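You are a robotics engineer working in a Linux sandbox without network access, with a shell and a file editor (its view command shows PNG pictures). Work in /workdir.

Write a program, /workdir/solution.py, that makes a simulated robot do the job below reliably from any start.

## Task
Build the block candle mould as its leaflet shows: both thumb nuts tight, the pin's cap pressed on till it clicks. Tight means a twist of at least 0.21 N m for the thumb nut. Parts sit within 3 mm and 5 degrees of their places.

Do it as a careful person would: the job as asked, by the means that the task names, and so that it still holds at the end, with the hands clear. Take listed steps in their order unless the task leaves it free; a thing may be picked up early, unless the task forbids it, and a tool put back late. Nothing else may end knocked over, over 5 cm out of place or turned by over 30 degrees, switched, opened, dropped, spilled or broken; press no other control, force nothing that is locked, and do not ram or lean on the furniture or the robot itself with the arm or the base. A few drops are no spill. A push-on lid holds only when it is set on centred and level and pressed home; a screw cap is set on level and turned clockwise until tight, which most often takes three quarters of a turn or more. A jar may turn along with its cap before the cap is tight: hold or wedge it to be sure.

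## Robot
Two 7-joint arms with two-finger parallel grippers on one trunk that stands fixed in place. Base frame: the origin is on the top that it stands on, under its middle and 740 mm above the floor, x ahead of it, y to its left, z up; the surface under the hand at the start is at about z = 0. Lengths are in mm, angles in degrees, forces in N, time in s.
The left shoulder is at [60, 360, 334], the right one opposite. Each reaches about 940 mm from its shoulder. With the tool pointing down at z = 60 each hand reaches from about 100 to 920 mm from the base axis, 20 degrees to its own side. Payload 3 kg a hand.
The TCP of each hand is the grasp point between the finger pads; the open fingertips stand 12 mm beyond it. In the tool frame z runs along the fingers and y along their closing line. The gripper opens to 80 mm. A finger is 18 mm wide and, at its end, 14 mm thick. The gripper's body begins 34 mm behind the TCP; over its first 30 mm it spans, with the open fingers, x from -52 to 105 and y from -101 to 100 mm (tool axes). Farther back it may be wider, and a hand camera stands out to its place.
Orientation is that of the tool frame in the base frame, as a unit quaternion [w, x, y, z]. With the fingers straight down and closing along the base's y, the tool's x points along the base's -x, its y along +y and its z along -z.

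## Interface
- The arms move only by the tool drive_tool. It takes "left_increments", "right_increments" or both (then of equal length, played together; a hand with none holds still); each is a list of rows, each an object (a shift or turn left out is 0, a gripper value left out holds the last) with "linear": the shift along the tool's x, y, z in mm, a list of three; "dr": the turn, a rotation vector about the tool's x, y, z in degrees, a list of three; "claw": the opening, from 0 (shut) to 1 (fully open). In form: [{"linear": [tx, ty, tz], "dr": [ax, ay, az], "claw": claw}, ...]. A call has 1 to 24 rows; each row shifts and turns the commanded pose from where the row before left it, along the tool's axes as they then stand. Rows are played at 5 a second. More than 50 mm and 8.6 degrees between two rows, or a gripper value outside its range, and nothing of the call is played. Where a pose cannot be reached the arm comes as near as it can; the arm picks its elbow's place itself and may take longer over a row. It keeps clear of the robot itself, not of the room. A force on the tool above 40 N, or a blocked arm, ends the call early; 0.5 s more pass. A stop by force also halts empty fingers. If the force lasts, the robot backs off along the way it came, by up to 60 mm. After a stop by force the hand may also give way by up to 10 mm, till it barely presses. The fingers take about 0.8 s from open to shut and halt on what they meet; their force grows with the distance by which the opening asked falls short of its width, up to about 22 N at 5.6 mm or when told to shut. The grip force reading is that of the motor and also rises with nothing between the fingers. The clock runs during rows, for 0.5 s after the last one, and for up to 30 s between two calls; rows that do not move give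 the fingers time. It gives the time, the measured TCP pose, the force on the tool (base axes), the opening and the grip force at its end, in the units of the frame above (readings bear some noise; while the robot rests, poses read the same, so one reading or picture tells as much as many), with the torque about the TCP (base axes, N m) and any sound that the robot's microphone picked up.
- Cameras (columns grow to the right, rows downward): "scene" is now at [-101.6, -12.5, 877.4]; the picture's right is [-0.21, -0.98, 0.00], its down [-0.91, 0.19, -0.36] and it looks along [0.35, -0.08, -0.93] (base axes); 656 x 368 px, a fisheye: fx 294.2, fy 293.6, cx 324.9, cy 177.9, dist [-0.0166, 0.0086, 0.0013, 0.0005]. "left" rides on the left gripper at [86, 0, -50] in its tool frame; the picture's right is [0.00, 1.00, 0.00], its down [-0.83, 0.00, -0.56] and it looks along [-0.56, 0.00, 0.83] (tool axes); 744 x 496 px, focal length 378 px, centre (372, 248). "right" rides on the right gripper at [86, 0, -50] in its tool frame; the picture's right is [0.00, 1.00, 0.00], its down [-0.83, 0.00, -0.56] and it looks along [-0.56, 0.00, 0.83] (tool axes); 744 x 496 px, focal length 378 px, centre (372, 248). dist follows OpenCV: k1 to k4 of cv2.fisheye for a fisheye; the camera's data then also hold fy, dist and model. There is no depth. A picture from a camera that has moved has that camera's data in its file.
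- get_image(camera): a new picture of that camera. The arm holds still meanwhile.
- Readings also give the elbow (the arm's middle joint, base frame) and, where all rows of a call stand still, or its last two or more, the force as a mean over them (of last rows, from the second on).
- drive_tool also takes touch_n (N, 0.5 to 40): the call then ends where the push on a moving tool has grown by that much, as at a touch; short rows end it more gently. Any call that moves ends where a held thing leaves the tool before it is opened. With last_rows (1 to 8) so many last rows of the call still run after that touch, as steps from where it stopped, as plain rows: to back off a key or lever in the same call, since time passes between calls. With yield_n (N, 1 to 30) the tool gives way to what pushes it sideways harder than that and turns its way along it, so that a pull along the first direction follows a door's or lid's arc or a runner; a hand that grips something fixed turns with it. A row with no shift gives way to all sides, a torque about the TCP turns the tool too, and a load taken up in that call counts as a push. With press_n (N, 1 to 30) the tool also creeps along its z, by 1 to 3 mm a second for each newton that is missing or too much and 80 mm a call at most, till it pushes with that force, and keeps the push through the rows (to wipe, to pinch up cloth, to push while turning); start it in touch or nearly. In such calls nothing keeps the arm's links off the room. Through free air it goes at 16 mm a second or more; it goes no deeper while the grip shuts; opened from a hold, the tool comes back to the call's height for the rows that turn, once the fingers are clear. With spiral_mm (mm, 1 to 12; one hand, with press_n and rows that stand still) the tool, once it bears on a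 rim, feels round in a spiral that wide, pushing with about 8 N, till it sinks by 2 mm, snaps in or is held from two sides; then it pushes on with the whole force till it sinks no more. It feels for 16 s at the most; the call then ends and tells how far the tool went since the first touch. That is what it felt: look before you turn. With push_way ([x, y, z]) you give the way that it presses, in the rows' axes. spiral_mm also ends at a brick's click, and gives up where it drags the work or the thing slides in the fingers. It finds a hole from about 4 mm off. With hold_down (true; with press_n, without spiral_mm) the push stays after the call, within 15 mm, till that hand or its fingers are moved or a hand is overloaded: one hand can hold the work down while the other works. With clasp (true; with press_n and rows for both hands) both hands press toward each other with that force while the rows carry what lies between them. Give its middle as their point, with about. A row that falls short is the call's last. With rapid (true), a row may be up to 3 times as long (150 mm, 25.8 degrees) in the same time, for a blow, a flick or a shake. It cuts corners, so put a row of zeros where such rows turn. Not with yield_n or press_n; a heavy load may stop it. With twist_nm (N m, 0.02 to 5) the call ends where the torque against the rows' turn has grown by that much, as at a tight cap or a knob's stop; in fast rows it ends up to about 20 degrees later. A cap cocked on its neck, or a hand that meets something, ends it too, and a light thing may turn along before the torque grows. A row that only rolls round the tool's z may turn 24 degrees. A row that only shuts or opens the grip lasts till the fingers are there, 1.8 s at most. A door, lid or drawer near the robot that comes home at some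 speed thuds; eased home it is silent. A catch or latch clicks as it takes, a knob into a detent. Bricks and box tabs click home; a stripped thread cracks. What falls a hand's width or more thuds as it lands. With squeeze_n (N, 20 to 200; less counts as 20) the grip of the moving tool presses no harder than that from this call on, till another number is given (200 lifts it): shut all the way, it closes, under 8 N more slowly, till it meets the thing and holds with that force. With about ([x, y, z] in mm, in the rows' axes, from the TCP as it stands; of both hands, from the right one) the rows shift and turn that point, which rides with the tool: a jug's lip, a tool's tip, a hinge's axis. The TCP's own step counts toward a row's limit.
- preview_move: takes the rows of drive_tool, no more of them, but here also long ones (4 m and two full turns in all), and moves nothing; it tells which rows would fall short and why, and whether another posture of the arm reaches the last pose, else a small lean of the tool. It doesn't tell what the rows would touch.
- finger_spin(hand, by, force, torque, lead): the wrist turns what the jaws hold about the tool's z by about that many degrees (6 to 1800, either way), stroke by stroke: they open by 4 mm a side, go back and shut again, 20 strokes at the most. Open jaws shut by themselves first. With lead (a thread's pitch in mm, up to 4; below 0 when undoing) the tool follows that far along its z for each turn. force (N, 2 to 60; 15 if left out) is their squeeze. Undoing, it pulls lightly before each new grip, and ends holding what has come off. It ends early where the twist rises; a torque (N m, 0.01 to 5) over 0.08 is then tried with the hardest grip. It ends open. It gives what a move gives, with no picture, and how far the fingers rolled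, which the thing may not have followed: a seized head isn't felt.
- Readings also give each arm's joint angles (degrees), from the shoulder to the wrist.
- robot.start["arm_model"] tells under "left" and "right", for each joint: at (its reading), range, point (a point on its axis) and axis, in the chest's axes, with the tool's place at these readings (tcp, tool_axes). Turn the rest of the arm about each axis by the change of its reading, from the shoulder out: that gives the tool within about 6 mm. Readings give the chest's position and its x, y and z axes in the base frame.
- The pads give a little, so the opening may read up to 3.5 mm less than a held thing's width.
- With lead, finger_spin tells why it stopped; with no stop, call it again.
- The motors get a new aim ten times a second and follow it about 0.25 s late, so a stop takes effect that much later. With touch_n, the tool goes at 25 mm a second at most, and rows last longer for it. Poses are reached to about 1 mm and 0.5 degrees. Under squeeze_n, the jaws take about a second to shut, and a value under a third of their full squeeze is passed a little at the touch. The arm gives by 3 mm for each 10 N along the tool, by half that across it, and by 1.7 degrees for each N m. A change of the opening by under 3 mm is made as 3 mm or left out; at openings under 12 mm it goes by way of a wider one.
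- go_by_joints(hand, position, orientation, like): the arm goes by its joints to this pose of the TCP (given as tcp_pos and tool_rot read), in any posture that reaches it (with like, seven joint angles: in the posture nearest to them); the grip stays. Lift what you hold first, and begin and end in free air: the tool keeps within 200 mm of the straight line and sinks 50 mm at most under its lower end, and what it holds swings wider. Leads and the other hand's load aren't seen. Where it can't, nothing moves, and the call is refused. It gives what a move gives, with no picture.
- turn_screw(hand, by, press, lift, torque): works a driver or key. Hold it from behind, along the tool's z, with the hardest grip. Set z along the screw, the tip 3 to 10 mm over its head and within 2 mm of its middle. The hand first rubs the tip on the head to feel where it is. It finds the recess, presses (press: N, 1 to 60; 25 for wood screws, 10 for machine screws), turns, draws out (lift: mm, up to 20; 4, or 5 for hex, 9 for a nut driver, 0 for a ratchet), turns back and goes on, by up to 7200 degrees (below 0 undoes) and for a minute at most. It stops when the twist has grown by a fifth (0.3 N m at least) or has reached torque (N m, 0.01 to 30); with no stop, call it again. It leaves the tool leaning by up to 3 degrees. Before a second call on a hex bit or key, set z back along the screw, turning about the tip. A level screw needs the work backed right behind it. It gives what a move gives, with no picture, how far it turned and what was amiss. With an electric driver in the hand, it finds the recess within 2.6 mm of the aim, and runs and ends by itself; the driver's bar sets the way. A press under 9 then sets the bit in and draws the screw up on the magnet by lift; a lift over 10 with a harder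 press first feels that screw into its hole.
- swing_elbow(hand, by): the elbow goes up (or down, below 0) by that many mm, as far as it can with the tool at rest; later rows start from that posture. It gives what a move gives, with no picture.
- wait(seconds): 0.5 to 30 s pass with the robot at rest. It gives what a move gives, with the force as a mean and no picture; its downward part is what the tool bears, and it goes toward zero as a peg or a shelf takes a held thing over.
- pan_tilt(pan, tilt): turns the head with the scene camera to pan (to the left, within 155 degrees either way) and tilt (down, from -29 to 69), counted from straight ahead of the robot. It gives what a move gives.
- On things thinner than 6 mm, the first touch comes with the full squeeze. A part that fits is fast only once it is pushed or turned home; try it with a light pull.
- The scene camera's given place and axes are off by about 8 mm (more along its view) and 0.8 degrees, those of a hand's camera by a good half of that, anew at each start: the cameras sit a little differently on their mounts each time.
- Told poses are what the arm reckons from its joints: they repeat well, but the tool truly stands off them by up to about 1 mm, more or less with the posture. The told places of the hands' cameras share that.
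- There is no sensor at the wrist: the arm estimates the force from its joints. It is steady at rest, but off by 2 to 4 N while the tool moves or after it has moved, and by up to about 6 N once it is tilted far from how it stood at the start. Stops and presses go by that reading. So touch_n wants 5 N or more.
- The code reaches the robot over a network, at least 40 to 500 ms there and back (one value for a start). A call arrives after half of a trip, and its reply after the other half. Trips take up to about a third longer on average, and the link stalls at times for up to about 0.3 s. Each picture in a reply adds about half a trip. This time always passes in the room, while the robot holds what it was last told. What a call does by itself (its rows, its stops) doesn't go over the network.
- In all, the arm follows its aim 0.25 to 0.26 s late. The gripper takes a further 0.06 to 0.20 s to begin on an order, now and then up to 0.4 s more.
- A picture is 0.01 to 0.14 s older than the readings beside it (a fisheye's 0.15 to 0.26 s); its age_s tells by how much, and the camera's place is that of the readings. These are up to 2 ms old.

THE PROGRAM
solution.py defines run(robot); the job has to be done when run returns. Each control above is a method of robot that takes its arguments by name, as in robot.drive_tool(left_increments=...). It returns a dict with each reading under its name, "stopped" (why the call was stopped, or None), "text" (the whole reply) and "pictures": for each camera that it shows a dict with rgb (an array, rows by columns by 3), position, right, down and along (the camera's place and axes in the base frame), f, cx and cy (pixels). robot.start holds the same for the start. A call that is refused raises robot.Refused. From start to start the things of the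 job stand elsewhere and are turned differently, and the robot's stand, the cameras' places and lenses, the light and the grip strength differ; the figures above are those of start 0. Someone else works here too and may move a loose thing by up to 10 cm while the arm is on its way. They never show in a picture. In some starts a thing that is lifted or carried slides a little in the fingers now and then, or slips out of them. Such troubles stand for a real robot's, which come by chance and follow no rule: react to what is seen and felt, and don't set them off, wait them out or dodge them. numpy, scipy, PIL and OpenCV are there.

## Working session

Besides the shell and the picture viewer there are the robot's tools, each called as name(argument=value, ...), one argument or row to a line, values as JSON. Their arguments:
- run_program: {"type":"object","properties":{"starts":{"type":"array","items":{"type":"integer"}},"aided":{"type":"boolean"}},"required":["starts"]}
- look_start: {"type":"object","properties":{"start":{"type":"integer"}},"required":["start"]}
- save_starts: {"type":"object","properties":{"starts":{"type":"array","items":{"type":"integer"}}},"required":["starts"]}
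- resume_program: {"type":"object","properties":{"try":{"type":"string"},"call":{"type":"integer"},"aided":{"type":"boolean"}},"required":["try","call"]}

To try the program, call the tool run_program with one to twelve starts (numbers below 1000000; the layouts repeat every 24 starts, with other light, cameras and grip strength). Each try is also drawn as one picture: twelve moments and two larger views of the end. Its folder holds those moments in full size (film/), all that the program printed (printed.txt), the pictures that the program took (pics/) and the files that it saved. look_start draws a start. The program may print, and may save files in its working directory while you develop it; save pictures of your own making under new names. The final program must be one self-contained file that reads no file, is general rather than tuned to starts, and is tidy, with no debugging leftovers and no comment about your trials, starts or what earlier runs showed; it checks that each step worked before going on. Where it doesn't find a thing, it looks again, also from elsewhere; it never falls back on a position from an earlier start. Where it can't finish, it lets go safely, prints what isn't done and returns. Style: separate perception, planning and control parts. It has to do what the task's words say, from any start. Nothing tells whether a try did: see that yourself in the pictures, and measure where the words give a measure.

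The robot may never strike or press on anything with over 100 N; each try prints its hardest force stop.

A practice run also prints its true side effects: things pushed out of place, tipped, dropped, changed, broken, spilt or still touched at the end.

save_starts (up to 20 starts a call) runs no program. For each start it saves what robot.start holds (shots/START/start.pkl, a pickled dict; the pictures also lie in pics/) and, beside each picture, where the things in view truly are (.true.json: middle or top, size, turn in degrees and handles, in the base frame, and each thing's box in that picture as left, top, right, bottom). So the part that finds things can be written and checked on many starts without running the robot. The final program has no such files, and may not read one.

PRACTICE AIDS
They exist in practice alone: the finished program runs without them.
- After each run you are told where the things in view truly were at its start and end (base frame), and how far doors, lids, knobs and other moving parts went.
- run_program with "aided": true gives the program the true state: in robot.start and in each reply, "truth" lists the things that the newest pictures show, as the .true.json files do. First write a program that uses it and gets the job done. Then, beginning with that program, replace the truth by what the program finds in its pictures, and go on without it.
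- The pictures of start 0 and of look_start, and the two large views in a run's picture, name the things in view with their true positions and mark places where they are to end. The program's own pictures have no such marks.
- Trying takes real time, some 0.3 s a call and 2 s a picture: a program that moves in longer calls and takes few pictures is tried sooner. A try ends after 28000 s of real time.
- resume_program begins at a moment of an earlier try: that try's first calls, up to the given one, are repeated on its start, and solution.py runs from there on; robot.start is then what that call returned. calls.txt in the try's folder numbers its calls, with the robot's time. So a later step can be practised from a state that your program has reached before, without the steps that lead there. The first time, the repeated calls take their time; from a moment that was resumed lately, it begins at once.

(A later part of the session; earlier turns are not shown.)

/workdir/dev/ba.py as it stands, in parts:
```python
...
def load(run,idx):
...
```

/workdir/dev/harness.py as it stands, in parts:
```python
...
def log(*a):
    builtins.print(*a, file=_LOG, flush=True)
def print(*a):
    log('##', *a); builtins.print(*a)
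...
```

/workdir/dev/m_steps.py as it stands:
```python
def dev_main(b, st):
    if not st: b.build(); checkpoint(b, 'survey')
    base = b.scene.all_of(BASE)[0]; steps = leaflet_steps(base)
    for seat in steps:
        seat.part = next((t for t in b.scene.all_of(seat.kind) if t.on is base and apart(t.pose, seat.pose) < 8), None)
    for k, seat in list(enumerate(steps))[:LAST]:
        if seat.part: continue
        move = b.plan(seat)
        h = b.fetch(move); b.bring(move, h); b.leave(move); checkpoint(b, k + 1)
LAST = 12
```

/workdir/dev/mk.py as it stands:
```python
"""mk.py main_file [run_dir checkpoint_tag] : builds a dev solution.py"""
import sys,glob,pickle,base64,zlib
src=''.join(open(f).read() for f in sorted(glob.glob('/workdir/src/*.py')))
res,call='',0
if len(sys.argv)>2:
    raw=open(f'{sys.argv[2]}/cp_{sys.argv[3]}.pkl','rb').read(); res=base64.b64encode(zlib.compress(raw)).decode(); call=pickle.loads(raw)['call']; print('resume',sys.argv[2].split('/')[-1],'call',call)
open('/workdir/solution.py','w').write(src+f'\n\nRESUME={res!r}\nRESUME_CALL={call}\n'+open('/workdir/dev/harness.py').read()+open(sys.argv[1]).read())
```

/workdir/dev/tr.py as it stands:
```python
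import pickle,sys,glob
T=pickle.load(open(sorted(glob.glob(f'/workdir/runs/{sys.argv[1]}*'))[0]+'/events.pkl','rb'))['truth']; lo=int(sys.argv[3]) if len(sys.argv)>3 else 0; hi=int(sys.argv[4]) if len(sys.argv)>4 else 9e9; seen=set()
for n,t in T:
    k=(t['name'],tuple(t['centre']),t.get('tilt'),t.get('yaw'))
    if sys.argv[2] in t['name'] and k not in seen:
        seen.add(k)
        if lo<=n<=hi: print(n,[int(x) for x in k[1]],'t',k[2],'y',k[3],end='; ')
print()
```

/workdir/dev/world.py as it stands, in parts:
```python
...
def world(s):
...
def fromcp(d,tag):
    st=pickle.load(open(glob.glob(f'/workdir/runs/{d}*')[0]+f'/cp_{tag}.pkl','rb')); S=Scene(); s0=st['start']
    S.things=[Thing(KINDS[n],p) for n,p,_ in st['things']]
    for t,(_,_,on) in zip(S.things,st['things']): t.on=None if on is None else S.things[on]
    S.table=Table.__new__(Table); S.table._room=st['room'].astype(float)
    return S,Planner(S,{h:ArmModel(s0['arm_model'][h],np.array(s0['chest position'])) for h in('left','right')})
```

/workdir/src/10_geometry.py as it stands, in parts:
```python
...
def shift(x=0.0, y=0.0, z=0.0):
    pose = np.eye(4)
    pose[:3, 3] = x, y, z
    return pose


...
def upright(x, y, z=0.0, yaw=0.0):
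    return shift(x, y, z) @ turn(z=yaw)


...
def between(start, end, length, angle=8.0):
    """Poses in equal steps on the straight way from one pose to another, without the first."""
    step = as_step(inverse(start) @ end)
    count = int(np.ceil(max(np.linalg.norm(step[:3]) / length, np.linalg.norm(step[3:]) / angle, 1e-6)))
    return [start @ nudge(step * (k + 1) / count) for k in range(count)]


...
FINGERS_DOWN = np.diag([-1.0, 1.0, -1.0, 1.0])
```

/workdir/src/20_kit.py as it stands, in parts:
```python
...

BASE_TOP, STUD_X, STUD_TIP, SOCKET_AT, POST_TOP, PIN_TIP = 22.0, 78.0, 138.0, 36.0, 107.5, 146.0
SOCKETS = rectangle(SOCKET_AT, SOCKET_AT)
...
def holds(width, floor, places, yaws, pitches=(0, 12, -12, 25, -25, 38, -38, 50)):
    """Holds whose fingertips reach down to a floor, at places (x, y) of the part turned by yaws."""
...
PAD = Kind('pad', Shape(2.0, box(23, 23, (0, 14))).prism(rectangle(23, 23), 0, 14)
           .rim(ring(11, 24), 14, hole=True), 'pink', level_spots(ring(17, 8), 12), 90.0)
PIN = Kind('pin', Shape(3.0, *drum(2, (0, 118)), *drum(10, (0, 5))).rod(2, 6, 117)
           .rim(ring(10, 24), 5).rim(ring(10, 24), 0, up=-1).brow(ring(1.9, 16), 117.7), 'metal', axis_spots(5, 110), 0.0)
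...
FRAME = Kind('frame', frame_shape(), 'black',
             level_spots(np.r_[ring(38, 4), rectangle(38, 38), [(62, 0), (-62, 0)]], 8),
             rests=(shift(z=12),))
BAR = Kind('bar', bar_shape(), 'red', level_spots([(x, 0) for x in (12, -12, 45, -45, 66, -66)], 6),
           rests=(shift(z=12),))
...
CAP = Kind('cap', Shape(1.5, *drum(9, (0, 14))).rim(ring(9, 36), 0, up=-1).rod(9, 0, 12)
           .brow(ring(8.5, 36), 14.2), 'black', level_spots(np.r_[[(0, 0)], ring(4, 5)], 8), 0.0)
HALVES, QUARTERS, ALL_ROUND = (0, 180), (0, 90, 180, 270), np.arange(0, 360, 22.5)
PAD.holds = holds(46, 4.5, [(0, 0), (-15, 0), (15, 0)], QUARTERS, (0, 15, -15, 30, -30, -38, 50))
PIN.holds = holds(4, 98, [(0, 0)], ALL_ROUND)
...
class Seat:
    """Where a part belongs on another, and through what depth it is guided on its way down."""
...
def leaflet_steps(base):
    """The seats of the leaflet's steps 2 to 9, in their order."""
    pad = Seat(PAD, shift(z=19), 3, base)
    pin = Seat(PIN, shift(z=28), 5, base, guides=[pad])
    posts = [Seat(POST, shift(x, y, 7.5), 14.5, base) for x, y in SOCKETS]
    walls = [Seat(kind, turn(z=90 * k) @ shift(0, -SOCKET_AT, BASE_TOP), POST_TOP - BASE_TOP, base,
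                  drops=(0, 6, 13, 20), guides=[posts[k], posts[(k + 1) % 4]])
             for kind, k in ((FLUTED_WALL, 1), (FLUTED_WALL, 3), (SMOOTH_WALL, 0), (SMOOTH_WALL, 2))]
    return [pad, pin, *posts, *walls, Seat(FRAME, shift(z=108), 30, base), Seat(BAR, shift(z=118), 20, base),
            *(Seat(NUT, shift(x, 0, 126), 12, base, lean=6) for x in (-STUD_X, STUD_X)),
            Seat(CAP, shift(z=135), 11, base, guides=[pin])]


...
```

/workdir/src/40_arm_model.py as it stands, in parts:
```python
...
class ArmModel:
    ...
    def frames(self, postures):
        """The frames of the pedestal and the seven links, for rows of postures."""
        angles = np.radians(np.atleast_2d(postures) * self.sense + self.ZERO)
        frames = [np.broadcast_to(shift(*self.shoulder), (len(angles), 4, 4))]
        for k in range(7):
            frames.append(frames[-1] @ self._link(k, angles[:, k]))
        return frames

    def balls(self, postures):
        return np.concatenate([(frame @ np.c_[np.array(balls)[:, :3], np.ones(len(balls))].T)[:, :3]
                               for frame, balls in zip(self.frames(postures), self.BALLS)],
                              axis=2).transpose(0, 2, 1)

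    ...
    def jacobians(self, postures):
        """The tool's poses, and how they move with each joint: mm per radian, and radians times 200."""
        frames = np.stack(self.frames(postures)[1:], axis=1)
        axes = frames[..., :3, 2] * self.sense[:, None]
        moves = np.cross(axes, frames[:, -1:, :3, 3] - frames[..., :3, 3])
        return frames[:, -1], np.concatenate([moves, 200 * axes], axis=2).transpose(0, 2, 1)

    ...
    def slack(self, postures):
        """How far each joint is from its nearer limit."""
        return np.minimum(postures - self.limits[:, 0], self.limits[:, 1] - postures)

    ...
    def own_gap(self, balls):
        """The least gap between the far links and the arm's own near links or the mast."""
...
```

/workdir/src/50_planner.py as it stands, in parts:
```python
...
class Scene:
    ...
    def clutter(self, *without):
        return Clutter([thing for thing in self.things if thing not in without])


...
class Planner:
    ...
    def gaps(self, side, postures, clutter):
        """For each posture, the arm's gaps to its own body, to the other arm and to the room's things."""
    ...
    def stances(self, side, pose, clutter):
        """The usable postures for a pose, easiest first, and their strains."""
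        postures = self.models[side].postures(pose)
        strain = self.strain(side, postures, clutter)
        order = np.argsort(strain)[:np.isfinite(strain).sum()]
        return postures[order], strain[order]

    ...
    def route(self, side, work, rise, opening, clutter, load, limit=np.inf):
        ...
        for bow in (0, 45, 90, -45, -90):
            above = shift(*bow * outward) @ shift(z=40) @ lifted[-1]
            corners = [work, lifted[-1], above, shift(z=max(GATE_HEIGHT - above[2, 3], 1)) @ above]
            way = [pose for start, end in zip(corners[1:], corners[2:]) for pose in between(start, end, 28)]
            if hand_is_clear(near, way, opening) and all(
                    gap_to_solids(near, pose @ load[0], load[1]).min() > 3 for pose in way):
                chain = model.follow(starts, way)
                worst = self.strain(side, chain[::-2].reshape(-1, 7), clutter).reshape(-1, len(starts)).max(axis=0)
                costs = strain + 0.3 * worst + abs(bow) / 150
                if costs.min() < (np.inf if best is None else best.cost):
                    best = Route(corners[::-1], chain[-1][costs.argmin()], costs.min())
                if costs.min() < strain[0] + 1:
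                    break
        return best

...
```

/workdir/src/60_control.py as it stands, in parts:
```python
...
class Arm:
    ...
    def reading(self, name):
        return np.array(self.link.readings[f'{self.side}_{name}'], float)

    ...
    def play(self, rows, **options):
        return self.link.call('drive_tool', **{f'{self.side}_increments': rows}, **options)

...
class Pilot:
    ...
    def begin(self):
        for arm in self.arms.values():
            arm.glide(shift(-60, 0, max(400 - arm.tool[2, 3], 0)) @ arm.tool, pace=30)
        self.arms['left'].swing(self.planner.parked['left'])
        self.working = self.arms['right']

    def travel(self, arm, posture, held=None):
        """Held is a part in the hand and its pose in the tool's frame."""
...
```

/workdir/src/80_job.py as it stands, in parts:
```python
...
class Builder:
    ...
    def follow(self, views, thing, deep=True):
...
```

resume_program(
  try="013_start2",
  call=37,
  aided=true,
)

```text
start 2: the program ran to its end; ended at 625 s after 334 calls; force stops 0; side effects: none; picture: runs/019_start2/film.png
truly, at the start (base frame, mm): mould base middle [385.0, -112.0, 69.0], turned 91.0 degrees; mould pad middle [167.0, -217.0, 7.0], turned -82.0 degrees; corner post middle [456.0, 151.0, 55.0], turned -86.0 degrees; corner post middle [460.0, 101.0, 55.0], turned -86.0 degrees; corner post middle [406.0, 147.0, 55.0], turned -86.0 degrees; corner post middle [410.0, 97.0, 55.0], turned -86.0 degrees; fluted mould wall middle [359.0, 118.0, 48.0], turned -86.0 degrees; fluted mould wall middle [321.0, 115.0, 48.0], turned -86.0 degrees; smooth mould wall middle [283.0, 112.0, 48.0], turned -86.0 degrees; smooth mould wall middle [245.0, 110.0, 48.0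], turned -86.0 degrees; top frame middle [393.0, -332.0, 17.0], turned -80.0 degrees; centring bar middle [306.0, -347.0, 16.0], turned -80.0 degrees; thumb nut middle [156.0, -146.0, 7.0], turned -146.0 degrees; thumb nut middle [284.0, -118.0, 7.0], turned -96.0 degrees; mould leaflet middle [628.0, -55.0, 133.0], turned -92.0 degrees; light switch rocker middle [785.0, -250.0, 453.0], turned to 7.0 degrees (shut -7.0, open 7.0)
truly, at the end (base frame, mm): mould base middle [385.0, -112.0, 69.0], turned 91.0 degrees; mould pad middle [386.0, -113.0, 24.0], turned -89.0 degrees; wick pin middle [385.0, -113.0, 85.0], turned 159.0 degrees; corner post middle [348.0, -77.0, 57.0], turned 1.0 degrees; corner post middle [350.0, -149.0, 57.0], turned 91.0 degrees; corner post middle [422.0, -148.0, 57.0], turned 91.0 degrees; corner post middle [420.0, -76.0, 57.0], turned 91.0 degrees; fluted mould wall middle [384.0, -76.0, 64.0], turned -179.0 degrees; fluted mould wall middle [385.0, -148.0, 64.0], turned 2.0 degrees; smooth mould wall middle [349.0, -113.0, 64.0], turned -89.0 degrees; smooth mould wall middle [421.0, -111.0, 64.0], turned 91.0 degrees; top frame middle [393.0, -332.0, 17.0], turned -80.0 degrees; centring bar middle [306.0, -347.0, 16.0], turned -80.0 degrees; thumb nut middle [156.0, -146.0, 7.0], turned -146.0 degrees; thumb nut middle [284.0, -118.0, 7.0], turned -96.0 degrees; pin cap middle [231.0, -212.0, 8.0], turned -80.0 degrees
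truly, parts that move: light switch rocker turns from -7 (shut) to 7 (open) degrees: 7 at the start, 7 to 7 on the way, 7 at the end
plan pad right [15.    0.   19.39] 30 0 4.1
  probe short 2.2 [-0.4 -1.6  6.3]
  spiral [-1.44 -0.65  0.53  0.2  -1.86 -0.45] stopped in row 2 (right hand): it sank and bears again, or is held from two sides; the commanded pose is now the measured one
  down -1.2 [-1.8 -1.8  1.2]
  sits [ 0.38 -0.71 -1.39 -0.09  0.05 -0.11]
plan pin right [  0.   0. 110.] 0 0 0.4
  probe short -0.1 [0.1 0.7 1.5]
  down -0.9 [-0.4  1.   1.8]
  sits [ 1.36 -0.23  0.11  0.05 -1.22  0.  ]
plan post right [ 0.  0. 89.] 0 0 0.6
  probe short -0.0 [-0.3  2.6  1.5]
  down 0.1 [0.3 2.2 2.6]
  sits [ 0.13  0.68  0.    0.16 -0.16  0.18]
plan post right [ 0.  0. 89.] 0 0 0.3
  probe short 0.7 [-1.1  1.6  0.2]
  down 0.6 [-1.6  0.8  1.9]
  sits [ 0.68  0.48 -0.17  0.17 -0.45 -0.2 ]
plan post right [ 0.  0. 89.] 0 0 0.7
  probe short 3.5 [-0.8 -1.4  9.9]
  spiral [-0.82  0.48 -0.6   0.23 -2.83  0.28] stopped in row 2 (right hand): it sank and bears again, or is held from two sides; the commanded pose is now the measured one
  down 0.6 [-0.2  2.4  1.6]
  sits [-0.46  0.55 -0.03  0.27  0.52 -0.42]
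plan post right [ 0.  0. 89.] 0 0 0.6
  probe short -0.9 [-1.1  1.9  1.5]
  down 0.6 [-0.9  1.   0.1]
  sits [-0.38  0.08 -0.19 -0.44  0.04 -0.38]
plan fluted wall right [-14.5   0.   82. ] 0 13 1.1
  probe short -0.1 [0.3 1.  1. ]
  down 12.6 [1.2 2.7 2.1]
  sits [ 0.39  0.07 -0.21 -0.05 -0.22  0.03]
plan fluted wall right [ 0.  0. 82.] 0 13 1.1
  probe short 0.5 [ 0.1  1.4 -0.1]
  down 13.1 [-1.3  1.3  0.7]
  sits [-0.78  0.3  -0.06  0.22  0.38  0.38]
plan smooth wall right [ 0.  0. 82.] 0 13 0.8
  probe short -0.3 [0.4 1.4 1.1]
  down 12.8 [-0.1  1.   1.7]
  sits [-0.35  0.21  0.12 -0.01 -0.5   0.1 ]
plan smooth wall right [14.5 -0.  82. ] 0 13 1.2
  probe short 0.1 [0.3 1.7 1.3]
  down 13.4 [0.2 2.6 2.2]
  sits [-0.29 -0.47  0.14 -0.03  0.88  0.4 ]
plan frame right [17. 38. 13.] 0 0 1.0
Traceback (most recent call last):
  File "solution.py", line 1509, in run
    dev_main(b, st)
    ~~~~~~~~^^^^^^^
  File "solution.py", line 1522, in dev_main
    h = b.fetch(move); b.bring(move, h); b.leave(move); checkpoint(b, k + 1)
  File "solution.py", line 1352, in fetch
    arm.glide(thing.pose @ inverse(planned) @ rise)
    ~~~~~~~~~^^^^^^^^^^^^^^^^^^^^^^^^^^^^^^^^^^^^^^
  File "solution.py", line 1165, in glide
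    raise Trouble(f'the {self.side} hand ended {np.linalg.norm(miss[:3]):.0f} mm short ({stopped})')
<run_path>.Trouble: the right hand ended 27 mm short (None)
```

```bash
cd /workdir; awk '/checkpoint 10 /,0' runs/019_start2/log.txt | cut -c1-420 | head -20;  awk '/checkpoint 1 /{exit} {print}' runs/019_start2/log.txt | cut -c1-200 | tail -32; python3 dev/tr.py 019 pad 40 240
```

```text
=== checkpoint 10 call 361
## plan frame right [17. 38. 13.] 0 0 1.0
362 611s drive r 2  p [ 348.3 -127.   330.3] z [ 0.   -0.01] F [0.7 2.  1. ] M [-0.12 -0.24  0.07] w 34.5   
363 614s go_by r 0  p [ 458.2 -120.8  385.9] z [ 0.19 -0.56] F [-1.1  1.7  2.7] M [ 0.13 -0.17 -0.02] w 34.5 [ -9 -14  49 123 -24  80 -58]  
364 616s go_by r 0  p [501.3 -90.1 336. ] z [ 0.03 -0.24] F [-0.8  0.6  1.7] M [ 0.03 -0.17  0.16] w 34.5 [-60  12 100 118 -24  73 -57]  
365 618s go_by r 0  p [ 351.5 -322.5  330.2] z [-0.  0.] F [0.  1.8 1.7] M [-0.08 -0.21  0.09] w 34.5 [-116   70  134  157  -42   87  -52]  
366 619s drive r 1  p [ 351.7 -322.4  330.2] z [-0.  0.] F [0.  1.8 1.7] M [-0.08 -0.22  0.09] w 34.5   
367 image right
   track 234 frame [367] d [-0.03  0.42  0.07 -0.02  0.01  0.06] z 12.5 sup 0.9 262
368 623s drive r 11  p [ 351.5 -324.    84.4] z [0. 0.] F [-0.4  0.4  0.7] M [ 0.06 -0.2   0.05] w 34.5 [-110   10  104  172  -43   14  -64]  
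369 image right
   track 235 frame [369] d [ 0.8  -0.1  -0.3   0.06 -0.04 -0.03] z 12.2 sup 0.82 282
370 625s drive r 5  p [ 351.6 -322.7   71.7] z [ 0. -0.] F [-0.6  0.1  0.6] M [ 0.01 -0.2   0.15] w 34.5   right hand out of reach, approached as far as the arm can: row 2 (row 2: joint 4 at its end (1 is at the shoulder); short by 6.0 mm and 0.0 degrees)
## Traceback (most recent call last):
  File "solution.py", line 1509, in run
    dev_main(b, st)
    ~~~~~~~~^^^^^^^
  File "solution.py", line 1522, in dev_main
    h = b.fetch(move); b.bring(move, h); b.leave(move); checkpoint(b, k + 1)
  File "solution.py", line 1352, in fetch
   track 5 base [55] d [ 0.34  0.05  0.34 -0.01 -0.02  0.01] z 0.0 sup 0.94 320
   track 6 pad [55] d [ 0.48  0.21  0.66  0.04 -0.    0.05] z 85.0 sup 0.92 100
   track 7 pad [55] d [0.36 0.17 1.   0.03 0.21 0.03] z 85.3 sup 0.96 100
56 89s drive r 9  p [ 398.3 -110.7   61.4] z [-0.5  -0.01] F [ 1.7 -1.3  0. ] M [ 0.11 -0.18 -0.02] w 43.9 [ 27  22   4 133  16  52  17]  
57 image right
   track 8 base [57] d [ 0.12  0.06 -0.06 -0.05 -0.03  0.01] z -0.1 sup 0.95 280
   track 9 pad [57] d [ 0.5   0.33  0.25 -0.03  0.01 -0.08] z 42.4 sup 0.83 100
   track 10 pad [57] d [ 0.43  0.31  0.43 -0.01  0.18 -0.08] z 42.6 sup 0.86 116
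58 91s drive r 4  p [ 400.2 -111.    47.7] z [-0.5  -0.02] F [ 1.2  0.3 -0.3] M [-0.19 -0.04  0.16] w 43.9   
59 image right
   track 11 base [59] d [-0.22  0.01 -0.11  0.    0.   -0.02] z -0.2 sup 0.97 233
   track 12 pad [59] d [ 0.5   0.06  0.3  -0.07  0.01 -0.01] z 28.9 sup 0.81 100
   track 13 pad [59] d [ 0.41  0.27  0.52 -0.05  0.24 -0.05] z 29.1 sup 0.87 120
60 94s drive r 4  p [ 398.4 -111.6   42.1] z [-0.5  -0.01] F [ 1.  -0.6  0.9] M [ 0.05 -0.07 -0.19] w 43.9   
61 95s drive r 5  p [ 398.5 -111.6   42.6] z [-0.5  -0.01] F [ 0.5 -1.3 -0.4] M [ 0.2   0.13 -0.04] w 43.9   
62 97s drive r 5  p [ 398.8 -111.3   42.1] z [-0.5  -0.01] F [ 0.7 -0.8  0.2] M [ 0.19  0.02 -0.15] w 43.9   
63 98s drive r 3  p [ 399.  -111.1   39.4] z [-0.5  -0.01] F [-0.4 -1.6  6.3] M [-0.11  0.36 -0.09] w 43.9   
##   probe short 2.2 [-0.4 -1.6  6.3]
64 104s drive r 2 {'press_n': 8, 'spiral_mm': 2.5, 'push_way': [-0.5040811956832777, 0.0025013457239995117, 0.8636526451230763]} p [ 399.9 -112.    36.5] z [-0.47 -0.01] F [-2.2 -1.4  1.7] M [-0.06 -0
##   spiral [-1.44 -0.65  0.53  0.2  -1.86 -0.45] stopped in row 2 (right hand): it sank and bears again, or is held from two sides; the commanded pose is now the measured one
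65 106s drive r 1 {'touch_n': 7} p [ 400.  -112.    36.5] z [-0.47 -0.01] F [-1.8 -1.8  1.2] M [ 0.03 -0.28 -0.09] w 43.9  stopped in row 1 (right hand): the force on the tool changed by as much as wa
##   down -1.2 [-1.8 -1.8  1.2]
66 107s drive r 2  p [ 400.  -112.    36.5] z [-0.47 -0.01] F [-1.9 -1.6  0.8] M [ 0.04 -0.27 -0.09] w 53.9   
67 109s drive r 6  p [ 399.3 -112.    61.1] z [-0.47 -0.01] F [-0.4 -2.5  0.3] M [ 0.05 -0.01 -0.17] w 53.9   
68 image right
   track 14 base [68] d [ 0.34 -0.02 -0.03 -0.02  0.02  0.03] z -0.2 sup 0.95 295
   track 15 pad [68] d [ 0.58 -0.73 -1.31 -0.09  0.04 -0.05] z 17.5 sup 0.95 146
69 113s drive r 13  p [ 400.6 -112.4  330.5] z [-0.5  -0.01] F [ 0.5 -0.9  1.3] M [ 0.11 -0.02 -0.14] w 53.9 [ 25  -5   4 123  14  89  24]  
70 image right
   track 16 base [70] d [-0.66 -0.15 -0.37  0.11  0.01 -0.06] z -0.6 sup 0.91 459
   track 17 pad [70] d [-0.2   0.01 -0.08 -0.    0.02 -0.06] z 17.1 sup 1.0 112
##   sits [ 0.38 -0.71 -1.39 -0.09  0.05 -0.11]
50 [167, -218, 27] t 0 y -82.0; 51 [194, -183, 318] t 0 y -82.0; 53 [385, -112, 318] t 0 y -89.0; 54 [385, -113, 91] t 0 y -89.0; 56 [384, -112, 49] t 0 y -89.0; 58 [386, -112, 36] t 0 y -89.0; 60 [384, -112, 30] t 0 y -89.0; 61 [384, -112, 31] t 0 y -89.0; 63 [384, -112, 28] t 1 y -89.0; 64 [385, -113, 24] t 0 y -88.0; 65 [386, -113, 24] t 0 y -88.0; 66 [386, -113, 24] t 0 y -89.0; 
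```

```bash
cd /workdir
cat > dev/m_null.py <<'E'
def dev_main(b, st):
    b.pilot.begin(); arm=b.arms['right']; D=[]
    def rec(tag,rows):
        q0=arm.reading('joint angles'); T0=arm.tool
        r=arm.play(rows); D.append((tag,q0,T0,rows,arm.reading('joint angles'),arm.tool)); log(tag,arm.reading('joint angles'), r['stopped'])
    for pose,key in ((upright(450,-320,380,0),(2,1)),(upright(450,-320,380,0),(2,-1)),(upright(380,-50,380,90),(2,1)),(upright(330,-340,380,-60),(2,1))):
        Q,s=b.planner.stances('right',pose@FINGERS_DOWN,b.scene.clutter()); Q=Q[s<5]
        q=Q[np.argmin(np.abs(Q[:,2]-key[1]*110))]
        b.pilot.travel(arm,q); log('at',q)
        rec('still',[{}]*6); rec('still',[{}]*6)
        for k in range(2):
            rec('d20x1',[{'linear':[0,0,20]}]); rec('u20x1',[{'linear':[0,0,-20]}])
        for k in range(2):
            rec('d2x10',[{'linear':[0,0,2]}]*10); rec('u2x10',[{'linear':[0,0,-2]}]*10)
        for k in range(2):
            rec('d25x4',[{'linear':[0,0,25]}]*4); rec('u25x4',[{'linear':[0,0,-25]}]*4)
        for k in range(2):
            rec('d5x20',[{'linear':[0,0,5]}]*20); rec('u5x20',[{'linear':[0,0,-5]}]*20)
    pickle.dump(D,open('null.pkl','wb'))
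E
python3 dev/mk.py dev/m_null.py
```

```text
(no output)
```

run_program(
  starts=[2],
  aided=true,
)

```text
start 2: the program ran to its end; ended at 213 s after 90 calls; force stops 0; side effects: none; picture: runs/020_start2/film.png
truly, at the start (base frame, mm): mould base middle [385.0, -112.0, 69.0], turned 91.0 degrees; mould pad middle [167.0, -217.0, 7.0], turned -82.0 degrees; corner post middle [456.0, 151.0, 55.0], turned -86.0 degrees; corner post middle [460.0, 101.0, 55.0], turned -86.0 degrees; corner post middle [406.0, 147.0, 55.0], turned -86.0 degrees; corner post middle [410.0, 97.0, 55.0], turned -86.0 degrees; fluted mould wall middle [359.0, 118.0, 48.0], turned -86.0 degrees; fluted mould wall middle [321.0, 115.0, 48.0], turned -86.0 degrees; smooth mould wall middle [283.0, 112.0, 48.0], turned -86.0 degrees; smooth mould wall middle [245.0, 110.0, 48.0], turned -86.0 degrees; top frame middle [393.0, -332.0, 17.0], turned -80.0 degrees; centring bar middle [306.0, -347.0, 16.0], turned -80.0 degrees; thumb nut middle [156.0, -146.0, 7.0], turned -146.0 degrees; thumb nut middle [284.0, -118.0, 7.0], turned -96.0 degrees; mould leaflet middle [628.0, -55.0, 133.0], turned -92.0 degrees; light switch rocker middle [785.0, -250.0, 453.0], turned to 7.0 degrees (shut -7.0, open 7.0)
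truly, at the end (base frame, mm): mould base middle [385.0, -112.0, 69.0], turned 91.0 degrees; mould pad middle [167.0, -217.0, 7.0], turned -82.0 degrees; corner post middle [456.0, 151.0, 55.0], turned -86.0 degrees; corner post middle [460.0, 101.0, 55.0], turned -86.0 degrees; corner post middle [406.0, 147.0, 55.0], turned -86.0 degrees; corner post middle [410.0, 97.0, 55.0], turned -86.0 degrees; fluted mould wall middle [359.0, 118.0, 48.0], turned -86.0 degrees; fluted mould wall middle [321.0, 115.0, 48.0], turned -86.0 degrees; smooth mould wall middle [283.0, 112.0, 48.0], turned -86.0 degrees; smooth mould wall middle [245.0, 110.0, 48.0], turned -86.0 degrees; top frame middle [393.0, -332.0, 17.0], turned -80.0 degrees; centring bar middle [306.0, -347.0, 16.0], turned -80.0 degrees; thumb nut middle [156.0, -146.0, 7.0], turned -146.0 degrees; thumb nut middle [284.0, -118.0, 7.0], turned -96.0 degrees; frame rest middle [367.0, -336.0, 6.0], turned -80.0 degrees
truly, parts that move: light switch rocker turns from -7 (shut) to 7 (open) degrees: 7 at the start, 7 to 7 on the way, 7 at the end
```

```bash
cd /workdir; cat > tmp/a.py <<'E'
exec(open('/workdir/dev/world.py').read())
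S,P=fromcp('018',8); m=P.models['right']
D=pickle.load(open('runs/020_start2/null.pkl','rb'))
np.set_printoptions(precision=1)
for tag,q0,T0,rows,q1,T1 in D[:54]:
    qf=m.follow(q0[None],between(m.frames(q0)[-1][0],m.frames(q1)[-1][0],5))[-1][0]
    el=m.frames(q1)[4][0][:3,3]
    print(tag.ljust(6),q1,'drift',q1-qf,'elbow',el.round())
E
python3 tmp/a.py
```

```text
still  [-91.8  71.1 124.7 135.6 -52.   98.5  52.8] drift [-0. -0.  0.  0.  0. -0. -0.] elbow [ 119. -646.  481.]
still  [-91.8  71.1 124.7 135.6 -52.   98.5  52.8] drift [ 0.  0.  0.  0.  0.  0. -0.] elbow [ 119. -646.  481.]
d20x1  [-92.5  71.8 122.7 137.9 -53.7  96.7  53. ] drift [-0.1 -0.2  0.   0.   0.1 -0.1 -0.1] elbow [ 117. -649.  475.]
u20x1  [-92.1  70.9 124.7 135.7 -51.8  98.3  52.6] drift [-0.1 -0.1  0.   0.   0.1 -0.1 -0.1] elbow [ 118. -646.  482.]
d20x1  [-92.7  71.5 122.7 137.9 -53.5  96.4  52.8] drift [-0.1 -0.2  0.   0.   0.1 -0.2 -0.1] elbow [ 116. -648.  476.]
u20x1  [-92.3  70.6 124.7 135.7 -51.6  98.   52.4] drift [-0.1 -0.1  0.   0.   0.1 -0.1 -0.1] elbow [ 117. -645.  483.]
d2x10  [-92.4  71.9 122.7 137.8 -53.8  96.7  53.1] drift [ 0.4  0.6 -0.  -0.1 -0.3  0.5  0.3] elbow [ 117. -649.  474.]
u2x10  [-91.9  71.  124.7 135.6 -51.9  98.4  52.7] drift [-0.1 -0.1  0.   0.   0.  -0.1 -0. ] elbow [ 118. -646.  481.]
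d2x10  [-92.6  71.7 122.7 137.9 -53.6  96.4  52.9] drift [-0.1 -0.2  0.   0.   0.1 -0.2 -0.1] elbow [ 116. -649.  475.]
u2x10  [-92.2  70.7 124.8 135.6 -51.6  98.1  52.5] drift [-0.1 -0.2  0.   0.   0.1 -0.1 -0.1] elbow [ 117. -645.  483.]
d25x4  [-94.3  73.4 113.2 145.1 -61.9  89.1  54.2] drift [-0.  -0.1  0.   0.   0.1 -0.1 -0. ] elbow [ 114. -658.  455.]
u25x4  [-91.9  71.1 124.8 135.6 -51.9  98.5  52.8] drift [ 0.4  0.5 -0.  -0.1 -0.3  0.4  0.3] elbow [ 118. -646.  481.]
d25x4  [-94.1  73.9 113.1 145.1 -62.1  89.4  54.3] drift [-0.1 -0.2  0.   0.   0.1 -0.2 -0.1] elbow [ 115. -659.  453.]
u25x4  [-92.1  70.9 124.8 135.6 -51.8  98.3  52.6] drift [-0. -0.  0.  0.  0. -0. -0.] elbow [ 117. -645.  482.]
d5x20  [-94.3  73.7 113.2 145.2 -62.   89.3  54.2] drift [-0.1 -0.2  0.   0.   0.1 -0.1 -0.1] elbow [ 114. -659.  454.]
u5x20  [-92.3  70.6 124.8 135.7 -51.6  98.   52.5] drift [-0.1 -0.2  0.   0.   0.1 -0.2 -0.1] elbow [ 116. -645.  483.]
d5x20  [-94.1  74.1 113.2 145.2 -62.3  89.7  54.4] drift [ 0.3  0.7 -0.  -0.1 -0.4  0.6  0.3] elbow [ 115. -660.  452.]
u5x20  [-92.   71.  124.8 135.7 -51.8  98.4  52.7] drift [-0.1 -0.1  0.   0.   0.1 -0.1 -0.1] elbow [ 118. -646.  481.]
still  [ 103.7   71.  -124.5  135.5   51.7   98.3  -40.5] drift [-0.  0.  0. -0.  0.  0. -0.] elbow [ 59. -68. 481.]
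still  [ 103.7   71.  -124.5  135.5   51.7   98.3  -40.5] drift [0. 0. 0. 0. 0. 0. 0.] elbow [ 59. -68. 481.]
d20x1  [ 104.3   71.6 -122.6  137.7   53.4   96.5  -40.8] drift [ 0.1 -0.1 -0.   0.  -0.1 -0.1  0.1] elbow [ 57. -66. 476.]
u20x1  [ 103.8   70.7 -124.6  135.5   51.5   98.1  -40.4] drift [ 0.1 -0.1 -0.   0.  -0.1 -0.1  0.1] elbow [ 59. -69. 482.]
d20x1  [ 104.5   71.4 -122.7  137.7   53.2   96.3  -40.7] drift [ 0.1 -0.1 -0.   0.  -0.1 -0.1  0.1] elbow [ 56. -66. 477.]
u20x1  [ 104.1   70.5 -124.6  135.5   51.3   97.9  -40.3] drift [ 0.1 -0.1 -0.   0.  -0.1 -0.1  0.1] elbow [ 57. -70. 483.]
d2x10  [ 104.2   71.8 -122.6  137.7   53.4   96.6  -40.8] drift [-0.4  0.5  0.  -0.1  0.3  0.4 -0.3] elbow [ 57. -65. 475.]
u2x10  [ 103.8   70.8 -124.6  135.5   51.6   98.2  -40.5] drift [ 0.1 -0.1 -0.   0.  -0.1 -0.1  0.1] elbow [ 59. -69. 482.]
d2x10  [ 104.4   71.6 -122.6  137.8   53.3   96.3  -40.7] drift [ 0.1 -0.1 -0.   0.  -0.1 -0.1  0.1] elbow [ 56. -66. 476.]
u2x10  [ 104.    70.6 -124.6  135.5   51.4   98.   -40.3] drift [ 0.1 -0.1 -0.   0.  -0.1 -0.1  0.1] elbow [ 58. -69. 483.]
d25x4  [ 105.8   74.  -113.1  145.    61.9   89.5  -42.2] drift [-0.2  0.5  0.  -0.   0.3  0.5 -0.2] elbow [ 53. -56. 452.]
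u25x4  [ 103.7   71.1 -124.7  135.6   51.6   98.3  -40.6] drift [ 0. -0. -0.  0. -0. -0.  0.] elbow [ 59. -68. 481.]
d25x4  [ 105.9   74.  -113.   145.    62.    89.5  -42.2] drift [-0.  0.  0. -0.  0.  0. -0.] elbow [ 52. -56. 452.]
u25x4  [ 103.7   71.  -124.7  135.5   51.6   98.4  -40.5] drift [ 0. -0. -0.  0. -0. -0.  0.] elbow [ 59. -69. 481.]
d5x20  [ 105.9   73.8 -113.   145.    61.9   89.3  -42.1] drift [ 0.1 -0.2 -0.   0.  -0.1 -0.1  0.1] elbow [ 52. -56. 453.]
u5x20  [ 103.8   70.7 -124.6  135.4   51.5   98.1  -40.4] drift [ 0.1 -0.1 -0.   0.  -0.1 -0.1  0.1] elbow [ 59. -69. 482.]
d5x20  [ 106.1   73.5 -113.2  145.1   61.6   89.1  -41.9] drift [ 0.1 -0.2 -0.   0.  -0.1 -0.2  0.1] elbow [ 51. -57. 455.]
u5x20  [ 104.    70.5 -124.6  135.5   51.4   97.9  -40.3] drift [ 0.  -0.1 -0.   0.  -0.  -0.   0. ] elbow [ 58. -70. 483.]
still  [-51.   60.6 118.7 128.  -50.1  91.6  -4.8] drift [-0. -0.  0.  0.  0. -0. -0.] elbow [ 277. -513.  523.]
still  [-51.   60.6 118.7 128.  -50.1  91.6  -4.8] drift [ 0. -0.  0.  0.  0.  0.  0.] elbow [ 277. -513.  523.]
d20x1  [-51.3  61.1 116.8 130.2 -51.6  89.4  -4.4] drift [-0.1 -0.1  0.   0.   0.1 -0.1 -0.1] elbow [ 279. -516.  519.]
u20x1  [-51.2  60.4 118.7 128.1 -49.9  91.3  -4.9] drift [-0.1 -0.1  0.   0.   0.1 -0.1 -0.1] elbow [ 276. -514.  524.]
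d20x1  [-51.5  60.8 116.8 130.2 -51.4  89.3  -4.6] drift [-0.1 -0.1  0.   0.   0.1 -0.1 -0.1] elbow [ 278. -516.  520.]
u20x1  [-51.5  60.1 118.8 128.1 -49.7  91.2  -5.1] drift [-0.1 -0.2  0.   0.   0.1 -0.1 -0.1] elbow [ 275. -514.  526.]
d2x10  [-51.3  61.4 116.9 130.1 -51.8  89.6  -4.3] drift [ 0.4  0.7 -0.  -0.1 -0.5  0.5  0.4] elbow [ 280. -517.  518.]
u2x10  [-51.   60.5 118.7 128.  -50.1  91.5  -4.9] drift [-0.1 -0.2  0.   0.   0.1 -0.1 -0.1] elbow [ 277. -513.  524.]
d2x10  [-51.4  61.  116.8 130.1 -51.5  89.4  -4.4] drift [-0.1 -0.1  0.   0.   0.1 -0.1 -0.1] elbow [ 279. -516.  520.]
u2x10  [-51.3  60.3 118.6 128.1 -49.9  91.3  -5. ] drift [-0.1 -0.1  0.   0.   0.1 -0.1 -0.1] elbow [ 276. -514.  525.]
d25x4  [-51.4  62.2 107.9 137.  -58.6  81.1  -2.5] drift [-0. -0. -0.  0.  0. -0. -0.] elbow [ 288. -520.  504.]
u25x4  [-51.3  60.2 118.7 128.  -49.8  91.2  -5.1] drift [-0. -0.  0.  0.  0. -0. -0.] elbow [ 276. -513.  525.]
d25x4  [-51.3  62.1 107.9 137.  -58.5  81.   -2.5] drift [ 0.  0.  0. -0. -0.  0.  0.] elbow [ 289. -520.  504.]
u25x4  [-51.4  60.2 118.8 128.1 -49.8  91.2  -5.1] drift [-0. -0.  0.  0.  0. -0. -0.] elbow [ 275. -514.  525.]
d5x20  [-51.5  62.1 108.  137.  -58.6  81.1  -2.6] drift [ 0.  0.  0. -0. -0.  0.  0.] elbow [ 288. -520.  504.]
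u5x20  [-51.4  60.1 118.7 128.1 -49.7  91.1  -5.1] drift [-0.1 -0.1  0.   0.   0.1 -0.1 -0.1] elbow [ 275. -514.  526.]
d5x20  [-51.5  62.  107.9 137.  -58.5  80.9  -2.7] drift [-0. -0. -0.  0.  0. -0. -0.] elbow [ 288. -520.  505.]
u5x20  [-51.5  60.  118.8 128.2 -49.6  91.1  -5.1] drift [-0.  -0.1  0.   0.   0.  -0.  -0. ] elbow [ 275. -514.  526.]
```

```bash
cd /workdir; cat > tmp/a.py <<'E'
exec(open('/workdir/dev/world.py').read())
import re
S,P=fromcp('018',8); m=P.models['right']
np.set_printoptions(precision=0)
for run in ('019_start2',):
    prev=None
    for l in open(f'runs/{run}/log.txt'):
        g=re.match(r'(\d+) \d+s (\w+) r (\d+).* w [\d.]+ \[([-\d ]+)\]',l)
        if not g: continue
        q=np.array(g[4].split(),float)
        if g[2]=='drive' and prev is not None:
            ch=m.follow(prev[None],between(m.frames(prev)[-1][0],m.frames(q)[-1][0],5))[:,0]; qf=ch[-1]
            if not np.abs(q-qf).max()<4: print(g[1],prev,'->',q,'minnorm',qf,'gaps',P.gaps('right',np.array([prev,q,np.nan_to_num(qf)]),S.clutter())[:,0], 'sv',np.linalg.svd(m.jacobians(np.array([prev,q,np.nan_to_num(qf)]))[1],compute_uv=False)[:,-1])
        prev=q
E
python3 tmp/a.py
```

```text
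44 [-70.  82. 123. 153. -27. 102.  84.] -> [-63.  42.  81. 166. -43.  50.  60.] minnorm [-70.  76.  77. 162. -68.  77.  77.] gaps [ 66.  82. 103.] sv [143.  91. 117.]
46 [-63.  42.  81. 166. -43.  50.  60.] -> [-66. -13. 117. 171.  52.  42.  -9.] minnorm [-58.  39.  67. 171. -52.  42.  60.] gaps [82. 63. 61.] sv [91. 39. 75.]
268 [ 56.  -1.   5. 120.   0.  61. -33.] -> [ 61.  15.   0. 129.   0.  36. -33.] minnorm [ 56.  15.   5. 129.  -2.  36. -32.] gaps [190. 181. 188.] sv [106.  86.  86.]
368 [-116.   70.  134.  157.  -42.   87.  -52.] -> [-110.   10.  104.  172.  -43.   14.  -64.] minnorm [-103.   51.   85.  167.  -85.   51.  -40.] gaps [82. 51. 77.] sv [130.  32.  88.]
```

```bash
cd /workdir; cat > dev/m_null.py <<'E'
def dev_main(b, st):
    b.pilot.begin(); arm=b.arms['right']; D=[]; m=arm.model
    def rec(tag,rows):
        q0=arm.reading('joint angles'); T0=arm.tool
        r=arm.play(rows); D.append((tag,q0,T0,rows,arm.reading('joint angles'),arm.tool,r['text'].split('\n')[-1][:200]))
    def prev(rows):
        log('PREVIEW', b.link.call('preview_move',right_increments=rows)['text'])
    q=np.array([-116,70,134,157,-42,87,-52.])
    b.pilot.travel(arm,q); prev([{'linear':[0,0,25]}]*10); prev([{'linear':[0,0,285]}]); prev([{'linear':[0,0,25]}]*10+[{'linear':[0,0,7]}]*5)
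    for k in range(17): rec('d',[{'linear':[0,0,15]}])
    for k in range(17): rec('u',[{'linear':[0,0,-15]}])
    Q,s=b.planner.stances('right',upright(450,-200,380,-140)@FINGERS_DOWN,b.scene.clutter())
    q=Q[np.argmin(np.abs(Q[:,2]))]; b.pilot.travel(arm,q)
    for k in range(12): rec('r',[{'dr':[0,0,8]}])
    for k in range(12): rec('r',[{'dr':[0,0,-8]}])
    pickle.dump(D,open('null.pkl','wb'))
E
python3 dev/mk.py dev/m_null.py
```

```text
(no output)
```

run_program(
  starts=[2],
  aided=true,
)

```text
start 2: the program ran to its end; ended at 74 s after 71 calls; force stops 0; side effects: none; picture: runs/021_start2/film.png
truly, at the start (base frame, mm): mould base middle [385.0, -112.0, 69.0], turned 91.0 degrees; mould pad middle [167.0, -217.0, 7.0], turned -82.0 degrees; corner post middle [456.0, 151.0, 55.0], turned -86.0 degrees; corner post middle [460.0, 101.0, 55.0], turned -86.0 degrees; corner post middle [406.0, 147.0, 55.0], turned -86.0 degrees; corner post middle [410.0, 97.0, 55.0], turned -86.0 degrees; fluted mould wall middle [359.0, 118.0, 48.0], turned -86.0 degrees; fluted mould wall middle [321.0, 115.0, 48.0], turned -86.0 degrees; smooth mould wall middle [283.0, 112.0, 48.0], turned -86.0 degrees; smooth mould wall middle [245.0, 110.0, 48.0], turned -86.0 degrees; top frame middle [393.0, -332.0, 17.0], turned -80.0 degrees; centring bar middle [306.0, -347.0, 16.0], turned -80.0 degrees; thumb nut middle [156.0, -146.0, 7.0], turned -146.0 degrees; thumb nut middle [284.0, -118.0, 7.0], turned -96.0 degrees; mould leaflet middle [628.0, -55.0, 133.0], turned -92.0 degrees; light switch rocker middle [785.0, -250.0, 453.0], turned to 7.0 degrees (shut -7.0, open 7.0)
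truly, at the end (base frame, mm): mould base middle [385.0, -112.0, 69.0], turned 91.0 degrees; mould pad middle [167.0, -217.0, 7.0], turned -82.0 degrees; corner post middle [456.0, 151.0, 55.0], turned -86.0 degrees; corner post middle [460.0, 101.0, 55.0], turned -86.0 degrees; corner post middle [406.0, 147.0, 55.0], turned -86.0 degrees; corner post middle [410.0, 97.0, 55.0], turned -86.0 degrees; fluted mould wall middle [359.0, 118.0, 48.0], turned -86.0 degrees; fluted mould wall middle [321.0, 115.0, 48.0], turned -86.0 degrees; smooth mould wall middle [283.0, 112.0, 48.0], turned -86.0 degrees; smooth mould wall middle [245.0, 110.0, 48.0], turned -86.0 degrees; top frame middle [393.0, -332.0, 17.0], turned -80.0 degrees; centring bar middle [306.0, -347.0, 16.0], turned -80.0 degrees; thumb nut middle [156.0, -146.0, 7.0], turned -146.0 degrees; thumb nut middle [284.0, -118.0, 7.0], turned -96.0 degrees; pin cap middle [231.0, -212.0, 8.0], turned -80.0 degrees; light switch rocker middle [785.0, -250.0, 453.0], turned to 7.0 degrees (shut -7.0, open 7.0)
truly, parts that move: light switch rocker turns from -7 (shut) to 7 (open) degrees: 7 at the start, 7 to 7 on the way, 7 at the end
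```

```bash
cd /workdir; grep -A3 PREVIEW runs/021_start2/log.txt | cut -c1-500 | grep -v "^[0-9]" | head; cat > tmp/a.py <<'E'
exec(open('/workdir/dev/world.py').read())
S,P=fromcp('018',8); m=P.models['right']
D=pickle.load(open('runs/021_start2/null.pkl','rb'))
np.set_printoptions(precision=0)
for tag,q0,T0,rows,q1,T1,txt in D:
    qf=m.follow(q0[None],between(m.frames(q0)[-1][0],m.frames(q1)[-1][0],5,2))[-1][0]
    print(tag,round(T1[2,3]),q1,'drift',round(np.linalg.norm(q1-qf),1),'gap',round(m.own_gap(m.balls(q1))[0]), txt[:30] if 'reach' in txt else '')
E
python3 tmp/a.py
```

```text
PREVIEW every row is in reach
PREVIEW right hand would fall short: row 1 (row 1: joint 4 at its end (1 is at the shoulder); short by 30.0 mm and 0.0 degrees; another posture of the arm reaches the last pose)
PREVIEW right hand would fall short: row 12 (row 12: the arm would meet the robot's body; short by 5.0 mm and 0.0 degrees; another posture of the arm reaches the last pose)
d 311 [-115.   72.  131.  158.  -45.   87.  -50.] drift 0.3 gap 77 
d 295 [-115.   71.  129.  160.  -47.   85.  -50.] drift 0.3 gap 75 
d 281 [-115.   71.  127.  161.  -49.   84.  -50.] drift 0.2 gap 74 
d 266 [-116.   71.  125.  163.  -51.   82.  -50.] drift 0.2 gap 74 
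d 251 [-116.   70.  122.  164.  -53.   80.  -49.] drift 0.2 gap 75 
d 235 [-116.   69.  120.  165.  -56.   78.  -49.] drift 0.1 gap 75 
d 221 [-116.   68.  118.  166.  -58.   75.  -49.] drift 0.9 gap 76 
d 206 [-116.   67.  115.  167.  -60.   73.  -48.] drift 0.2 gap 79 
d 191 [-118.   60.  114.  168.  -60.   66.  -50.] drift 8.8 gap 76 
d 176 [-120.   53.  114.  169.  -58.   58.  -52.] drift 9.9 gap 71 
d 161 [-123.   45.  115.  170.  -56.   50.  -54.] drift 10.9 gap 66 
d 146 [-123.   39.  115.  171.  -55.   44.  -56.] drift 6.5 gap 63 
d 131 [-122.   32.  114.  171.  -54.   37.  -57.] drift 5.8 gap 61 
d 116 [-122.   25.  113.  172.  -51.   30.  -59.] drift 6.4 gap 58 
d 100 [-118.   18.  111.  172.  -48.   23.  -60.] drift 3.3 gap 56 
d 86 [-111.   12.  105.  172.  -44.   17.  -62.] drift 0.5 gap 52 
d 71 [-92.   4.  92. 173. -25.   8. -75.] drift 5.3 gap 42 
u 86 [-113.   11.  107.  172.  -42.   16.  -64.] drift 1.5 gap 52 
u 101 [-120.   18.  112.  172.  -47.   22.  -61.] drift 0.5 gap 56 
u 116 [-124.   24.  116.  172.  -49.   28.  -60.] drift 0.5 gap 57 
u 131 [-126.   29.  119.  172.  -49.   34.  -60.] drift 0.5 gap 60 
u 146 [-128.   34.  121.  172.  -49.   39.  -60.] drift 0.5 gap 62 
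u 161 [-130.   38.  124.  172.  -48.   44.  -60.] drift 0.5 gap 66 
u 176 [-130.   42.  126.  171.  -46.   48.  -60.] drift 0.5 gap 70 
u 191 [-132.   45.  129.  171.  -44.   52.  -61.] drift 0.9 gap 75 
u 206 [-132.   48.  130.  170.  -43.   55.  -61.] drift 0.5 gap 82 
u 221 [-132.   50.  132.  169.  -42.   59.  -62.] drift 0.5 gap 88 
u 236 [-132.   52.  134.  168.  -40.   62.  -62.] drift 0.9 gap 91 
u 251 [-132.   54.  136.  167.  -38.   65.  -62.] drift 0.6 gap 90 
u 266 [-132.   56.  137.  165.  -37.   68.  -62.] drift 0.5 gap 89 
u 280 [-132.   57.  139.  164.  -35.   70.  -63.] drift 1.0 gap 90 
u 296 [-131.   58.  141.  162.  -34.   73.  -63.] drift 0.6 gap 89 
u 311 [-131.   58.  142.  160.  -32.   75.  -63.] drift 0.7 gap 92 
u 326 [-130.   59.  143.  159.  -31.   77.  -63.] drift 0.6 gap 95 
r 380 [  26.  -24.   -3.  136.   -1.   68. -189.] drift 0.1 gap 249 
r 380 [  24.  -24.   -2.  136.   -1.   68. -181.] drift 0.1 gap 250 
r 380 [  23.  -24.   -1.  136.   -0.   68. -173.] drift 0.2 gap 251 
r 379 [  22.  -24.    0.  136.    0.   68. -166.] drift 0.2 gap 251 
r 380 [  21.  -24.    1.  136.    1.   68. -158.] drift 0.1 gap 253 
r 380 [  20.  -24.    2.  136.    1.   68. -150.] drift 0.2 gap 252 
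r 380 [  18.  -24.    4.  136.    2.   68. -143.] drift 0.1 gap 249 
r 380 [  17.  -24.    5.  136.    2.   68. -135.] drift 0.2 gap 247 
r 380 [  16.  -24.    6.  136.    3.   68. -128.] drift 0.1 gap 244 
r 379 [  15.  -24.    7.  136.    3.   68. -120.] drift 0.2 gap 241 
r 380 [  14.  -24.    8.  136.    4.   68. -113.] drift 0.1 gap 238 
r 380 [  12.  -24.    9.  136.    4.   68. -105.] drift 0.2 gap 236 
r 380 [  14.  -24.    8.  136.    3.   68. -113.] drift 0.2 gap 239 
r 380 [  15.  -24.    6.  136.    3.   68. -120.] drift 0.2 gap 242 
r 380 [  17.  -24.    5.  136.    2.   68. -128.] drift 0.1 gap 245 
r 380 [  18.  -24.    4.  136.    2.   68. -135.] drift 0.2 gap 248 
r 380 [  19.  -24.    2.  136.    1.   68. -143.] drift 0.1 gap 252 
r 380 [  21.  -24.    1.  136.    1.   68. -150.] drift 0.1 gap 252 
r 380 [  22.  -24.    0.  136.    0.   68. -158.] drift 0.2 gap 251 
r 380 [  22.  -24.    0.  136.    0.   68. -166.] drift 2.6 gap 252 
r 380 [  23.  -24.   -1.  136.   -0.   68. -174.] drift 0.2 gap 251 
r 380 [  24.  -24.   -2.  136.   -1.   68. -181.] drift 0.1 gap 250 
r 380 [  26.  -24.   -3.  136.   -1.   68. -188.] drift 0.2 gap 249 
r 380 [  27.  -24.   -4.  136.   -2.   68. -196.] drift 0.2 gap 248 
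```

```bash
cd /workdir
python3 - <<'E'
p='src/20_kit.py'; s=open(p).read()
s=s.replace("= 22.0, 78.0, 138.0, 36.0, 107.5, 146.0","= 21.0, 78.0, 138.0, 36.0, 107.0, 144.0")
s=s.replace("Seat(PAD, shift(z=19), 3, base)","Seat(PAD, shift(z=17), 4, base, drops=(0, 1))").replace("Seat(PIN, shift(z=28), 5","Seat(PIN, shift(z=26), 5").replace("shift(x, y, 7.5), 14.5","shift(x, y, 7), 14")
s=s.replace("Seat(FRAME, shift(z=108), 30, base), Seat(BAR, shift(z=118), 20, base)","Seat(FRAME, shift(z=107), 31, base), Seat(BAR, shift(z=117), 27, base)").replace("shift(x, 0, 126), 12","shift(x, 0, 125), 13").replace("Seat(CAP, shift(z=135), 11","Seat(CAP, shift(z=133), 11")
s=s.replace("holds(46, 4.5,","holds(46, 5.5,")
open(p,'w').write(s)
p='src/50_planner.py'; s=open(p).read()
s=s.replace("costs = strain + 0.3 * worst + abs(bow) / 150","cramped = np.nan_to_num(model.slack(chain)).min(axis=(0, 2)) < 8\n                costs = strain + 0.3 * worst + 2.5 * cramped + abs(bow) / 150")
open(p,'w').write(s)
E
python3 dev/mk.py dev/m_steps.py runs/019_start2 10
```

```text
resume 019_start2 call 361
```

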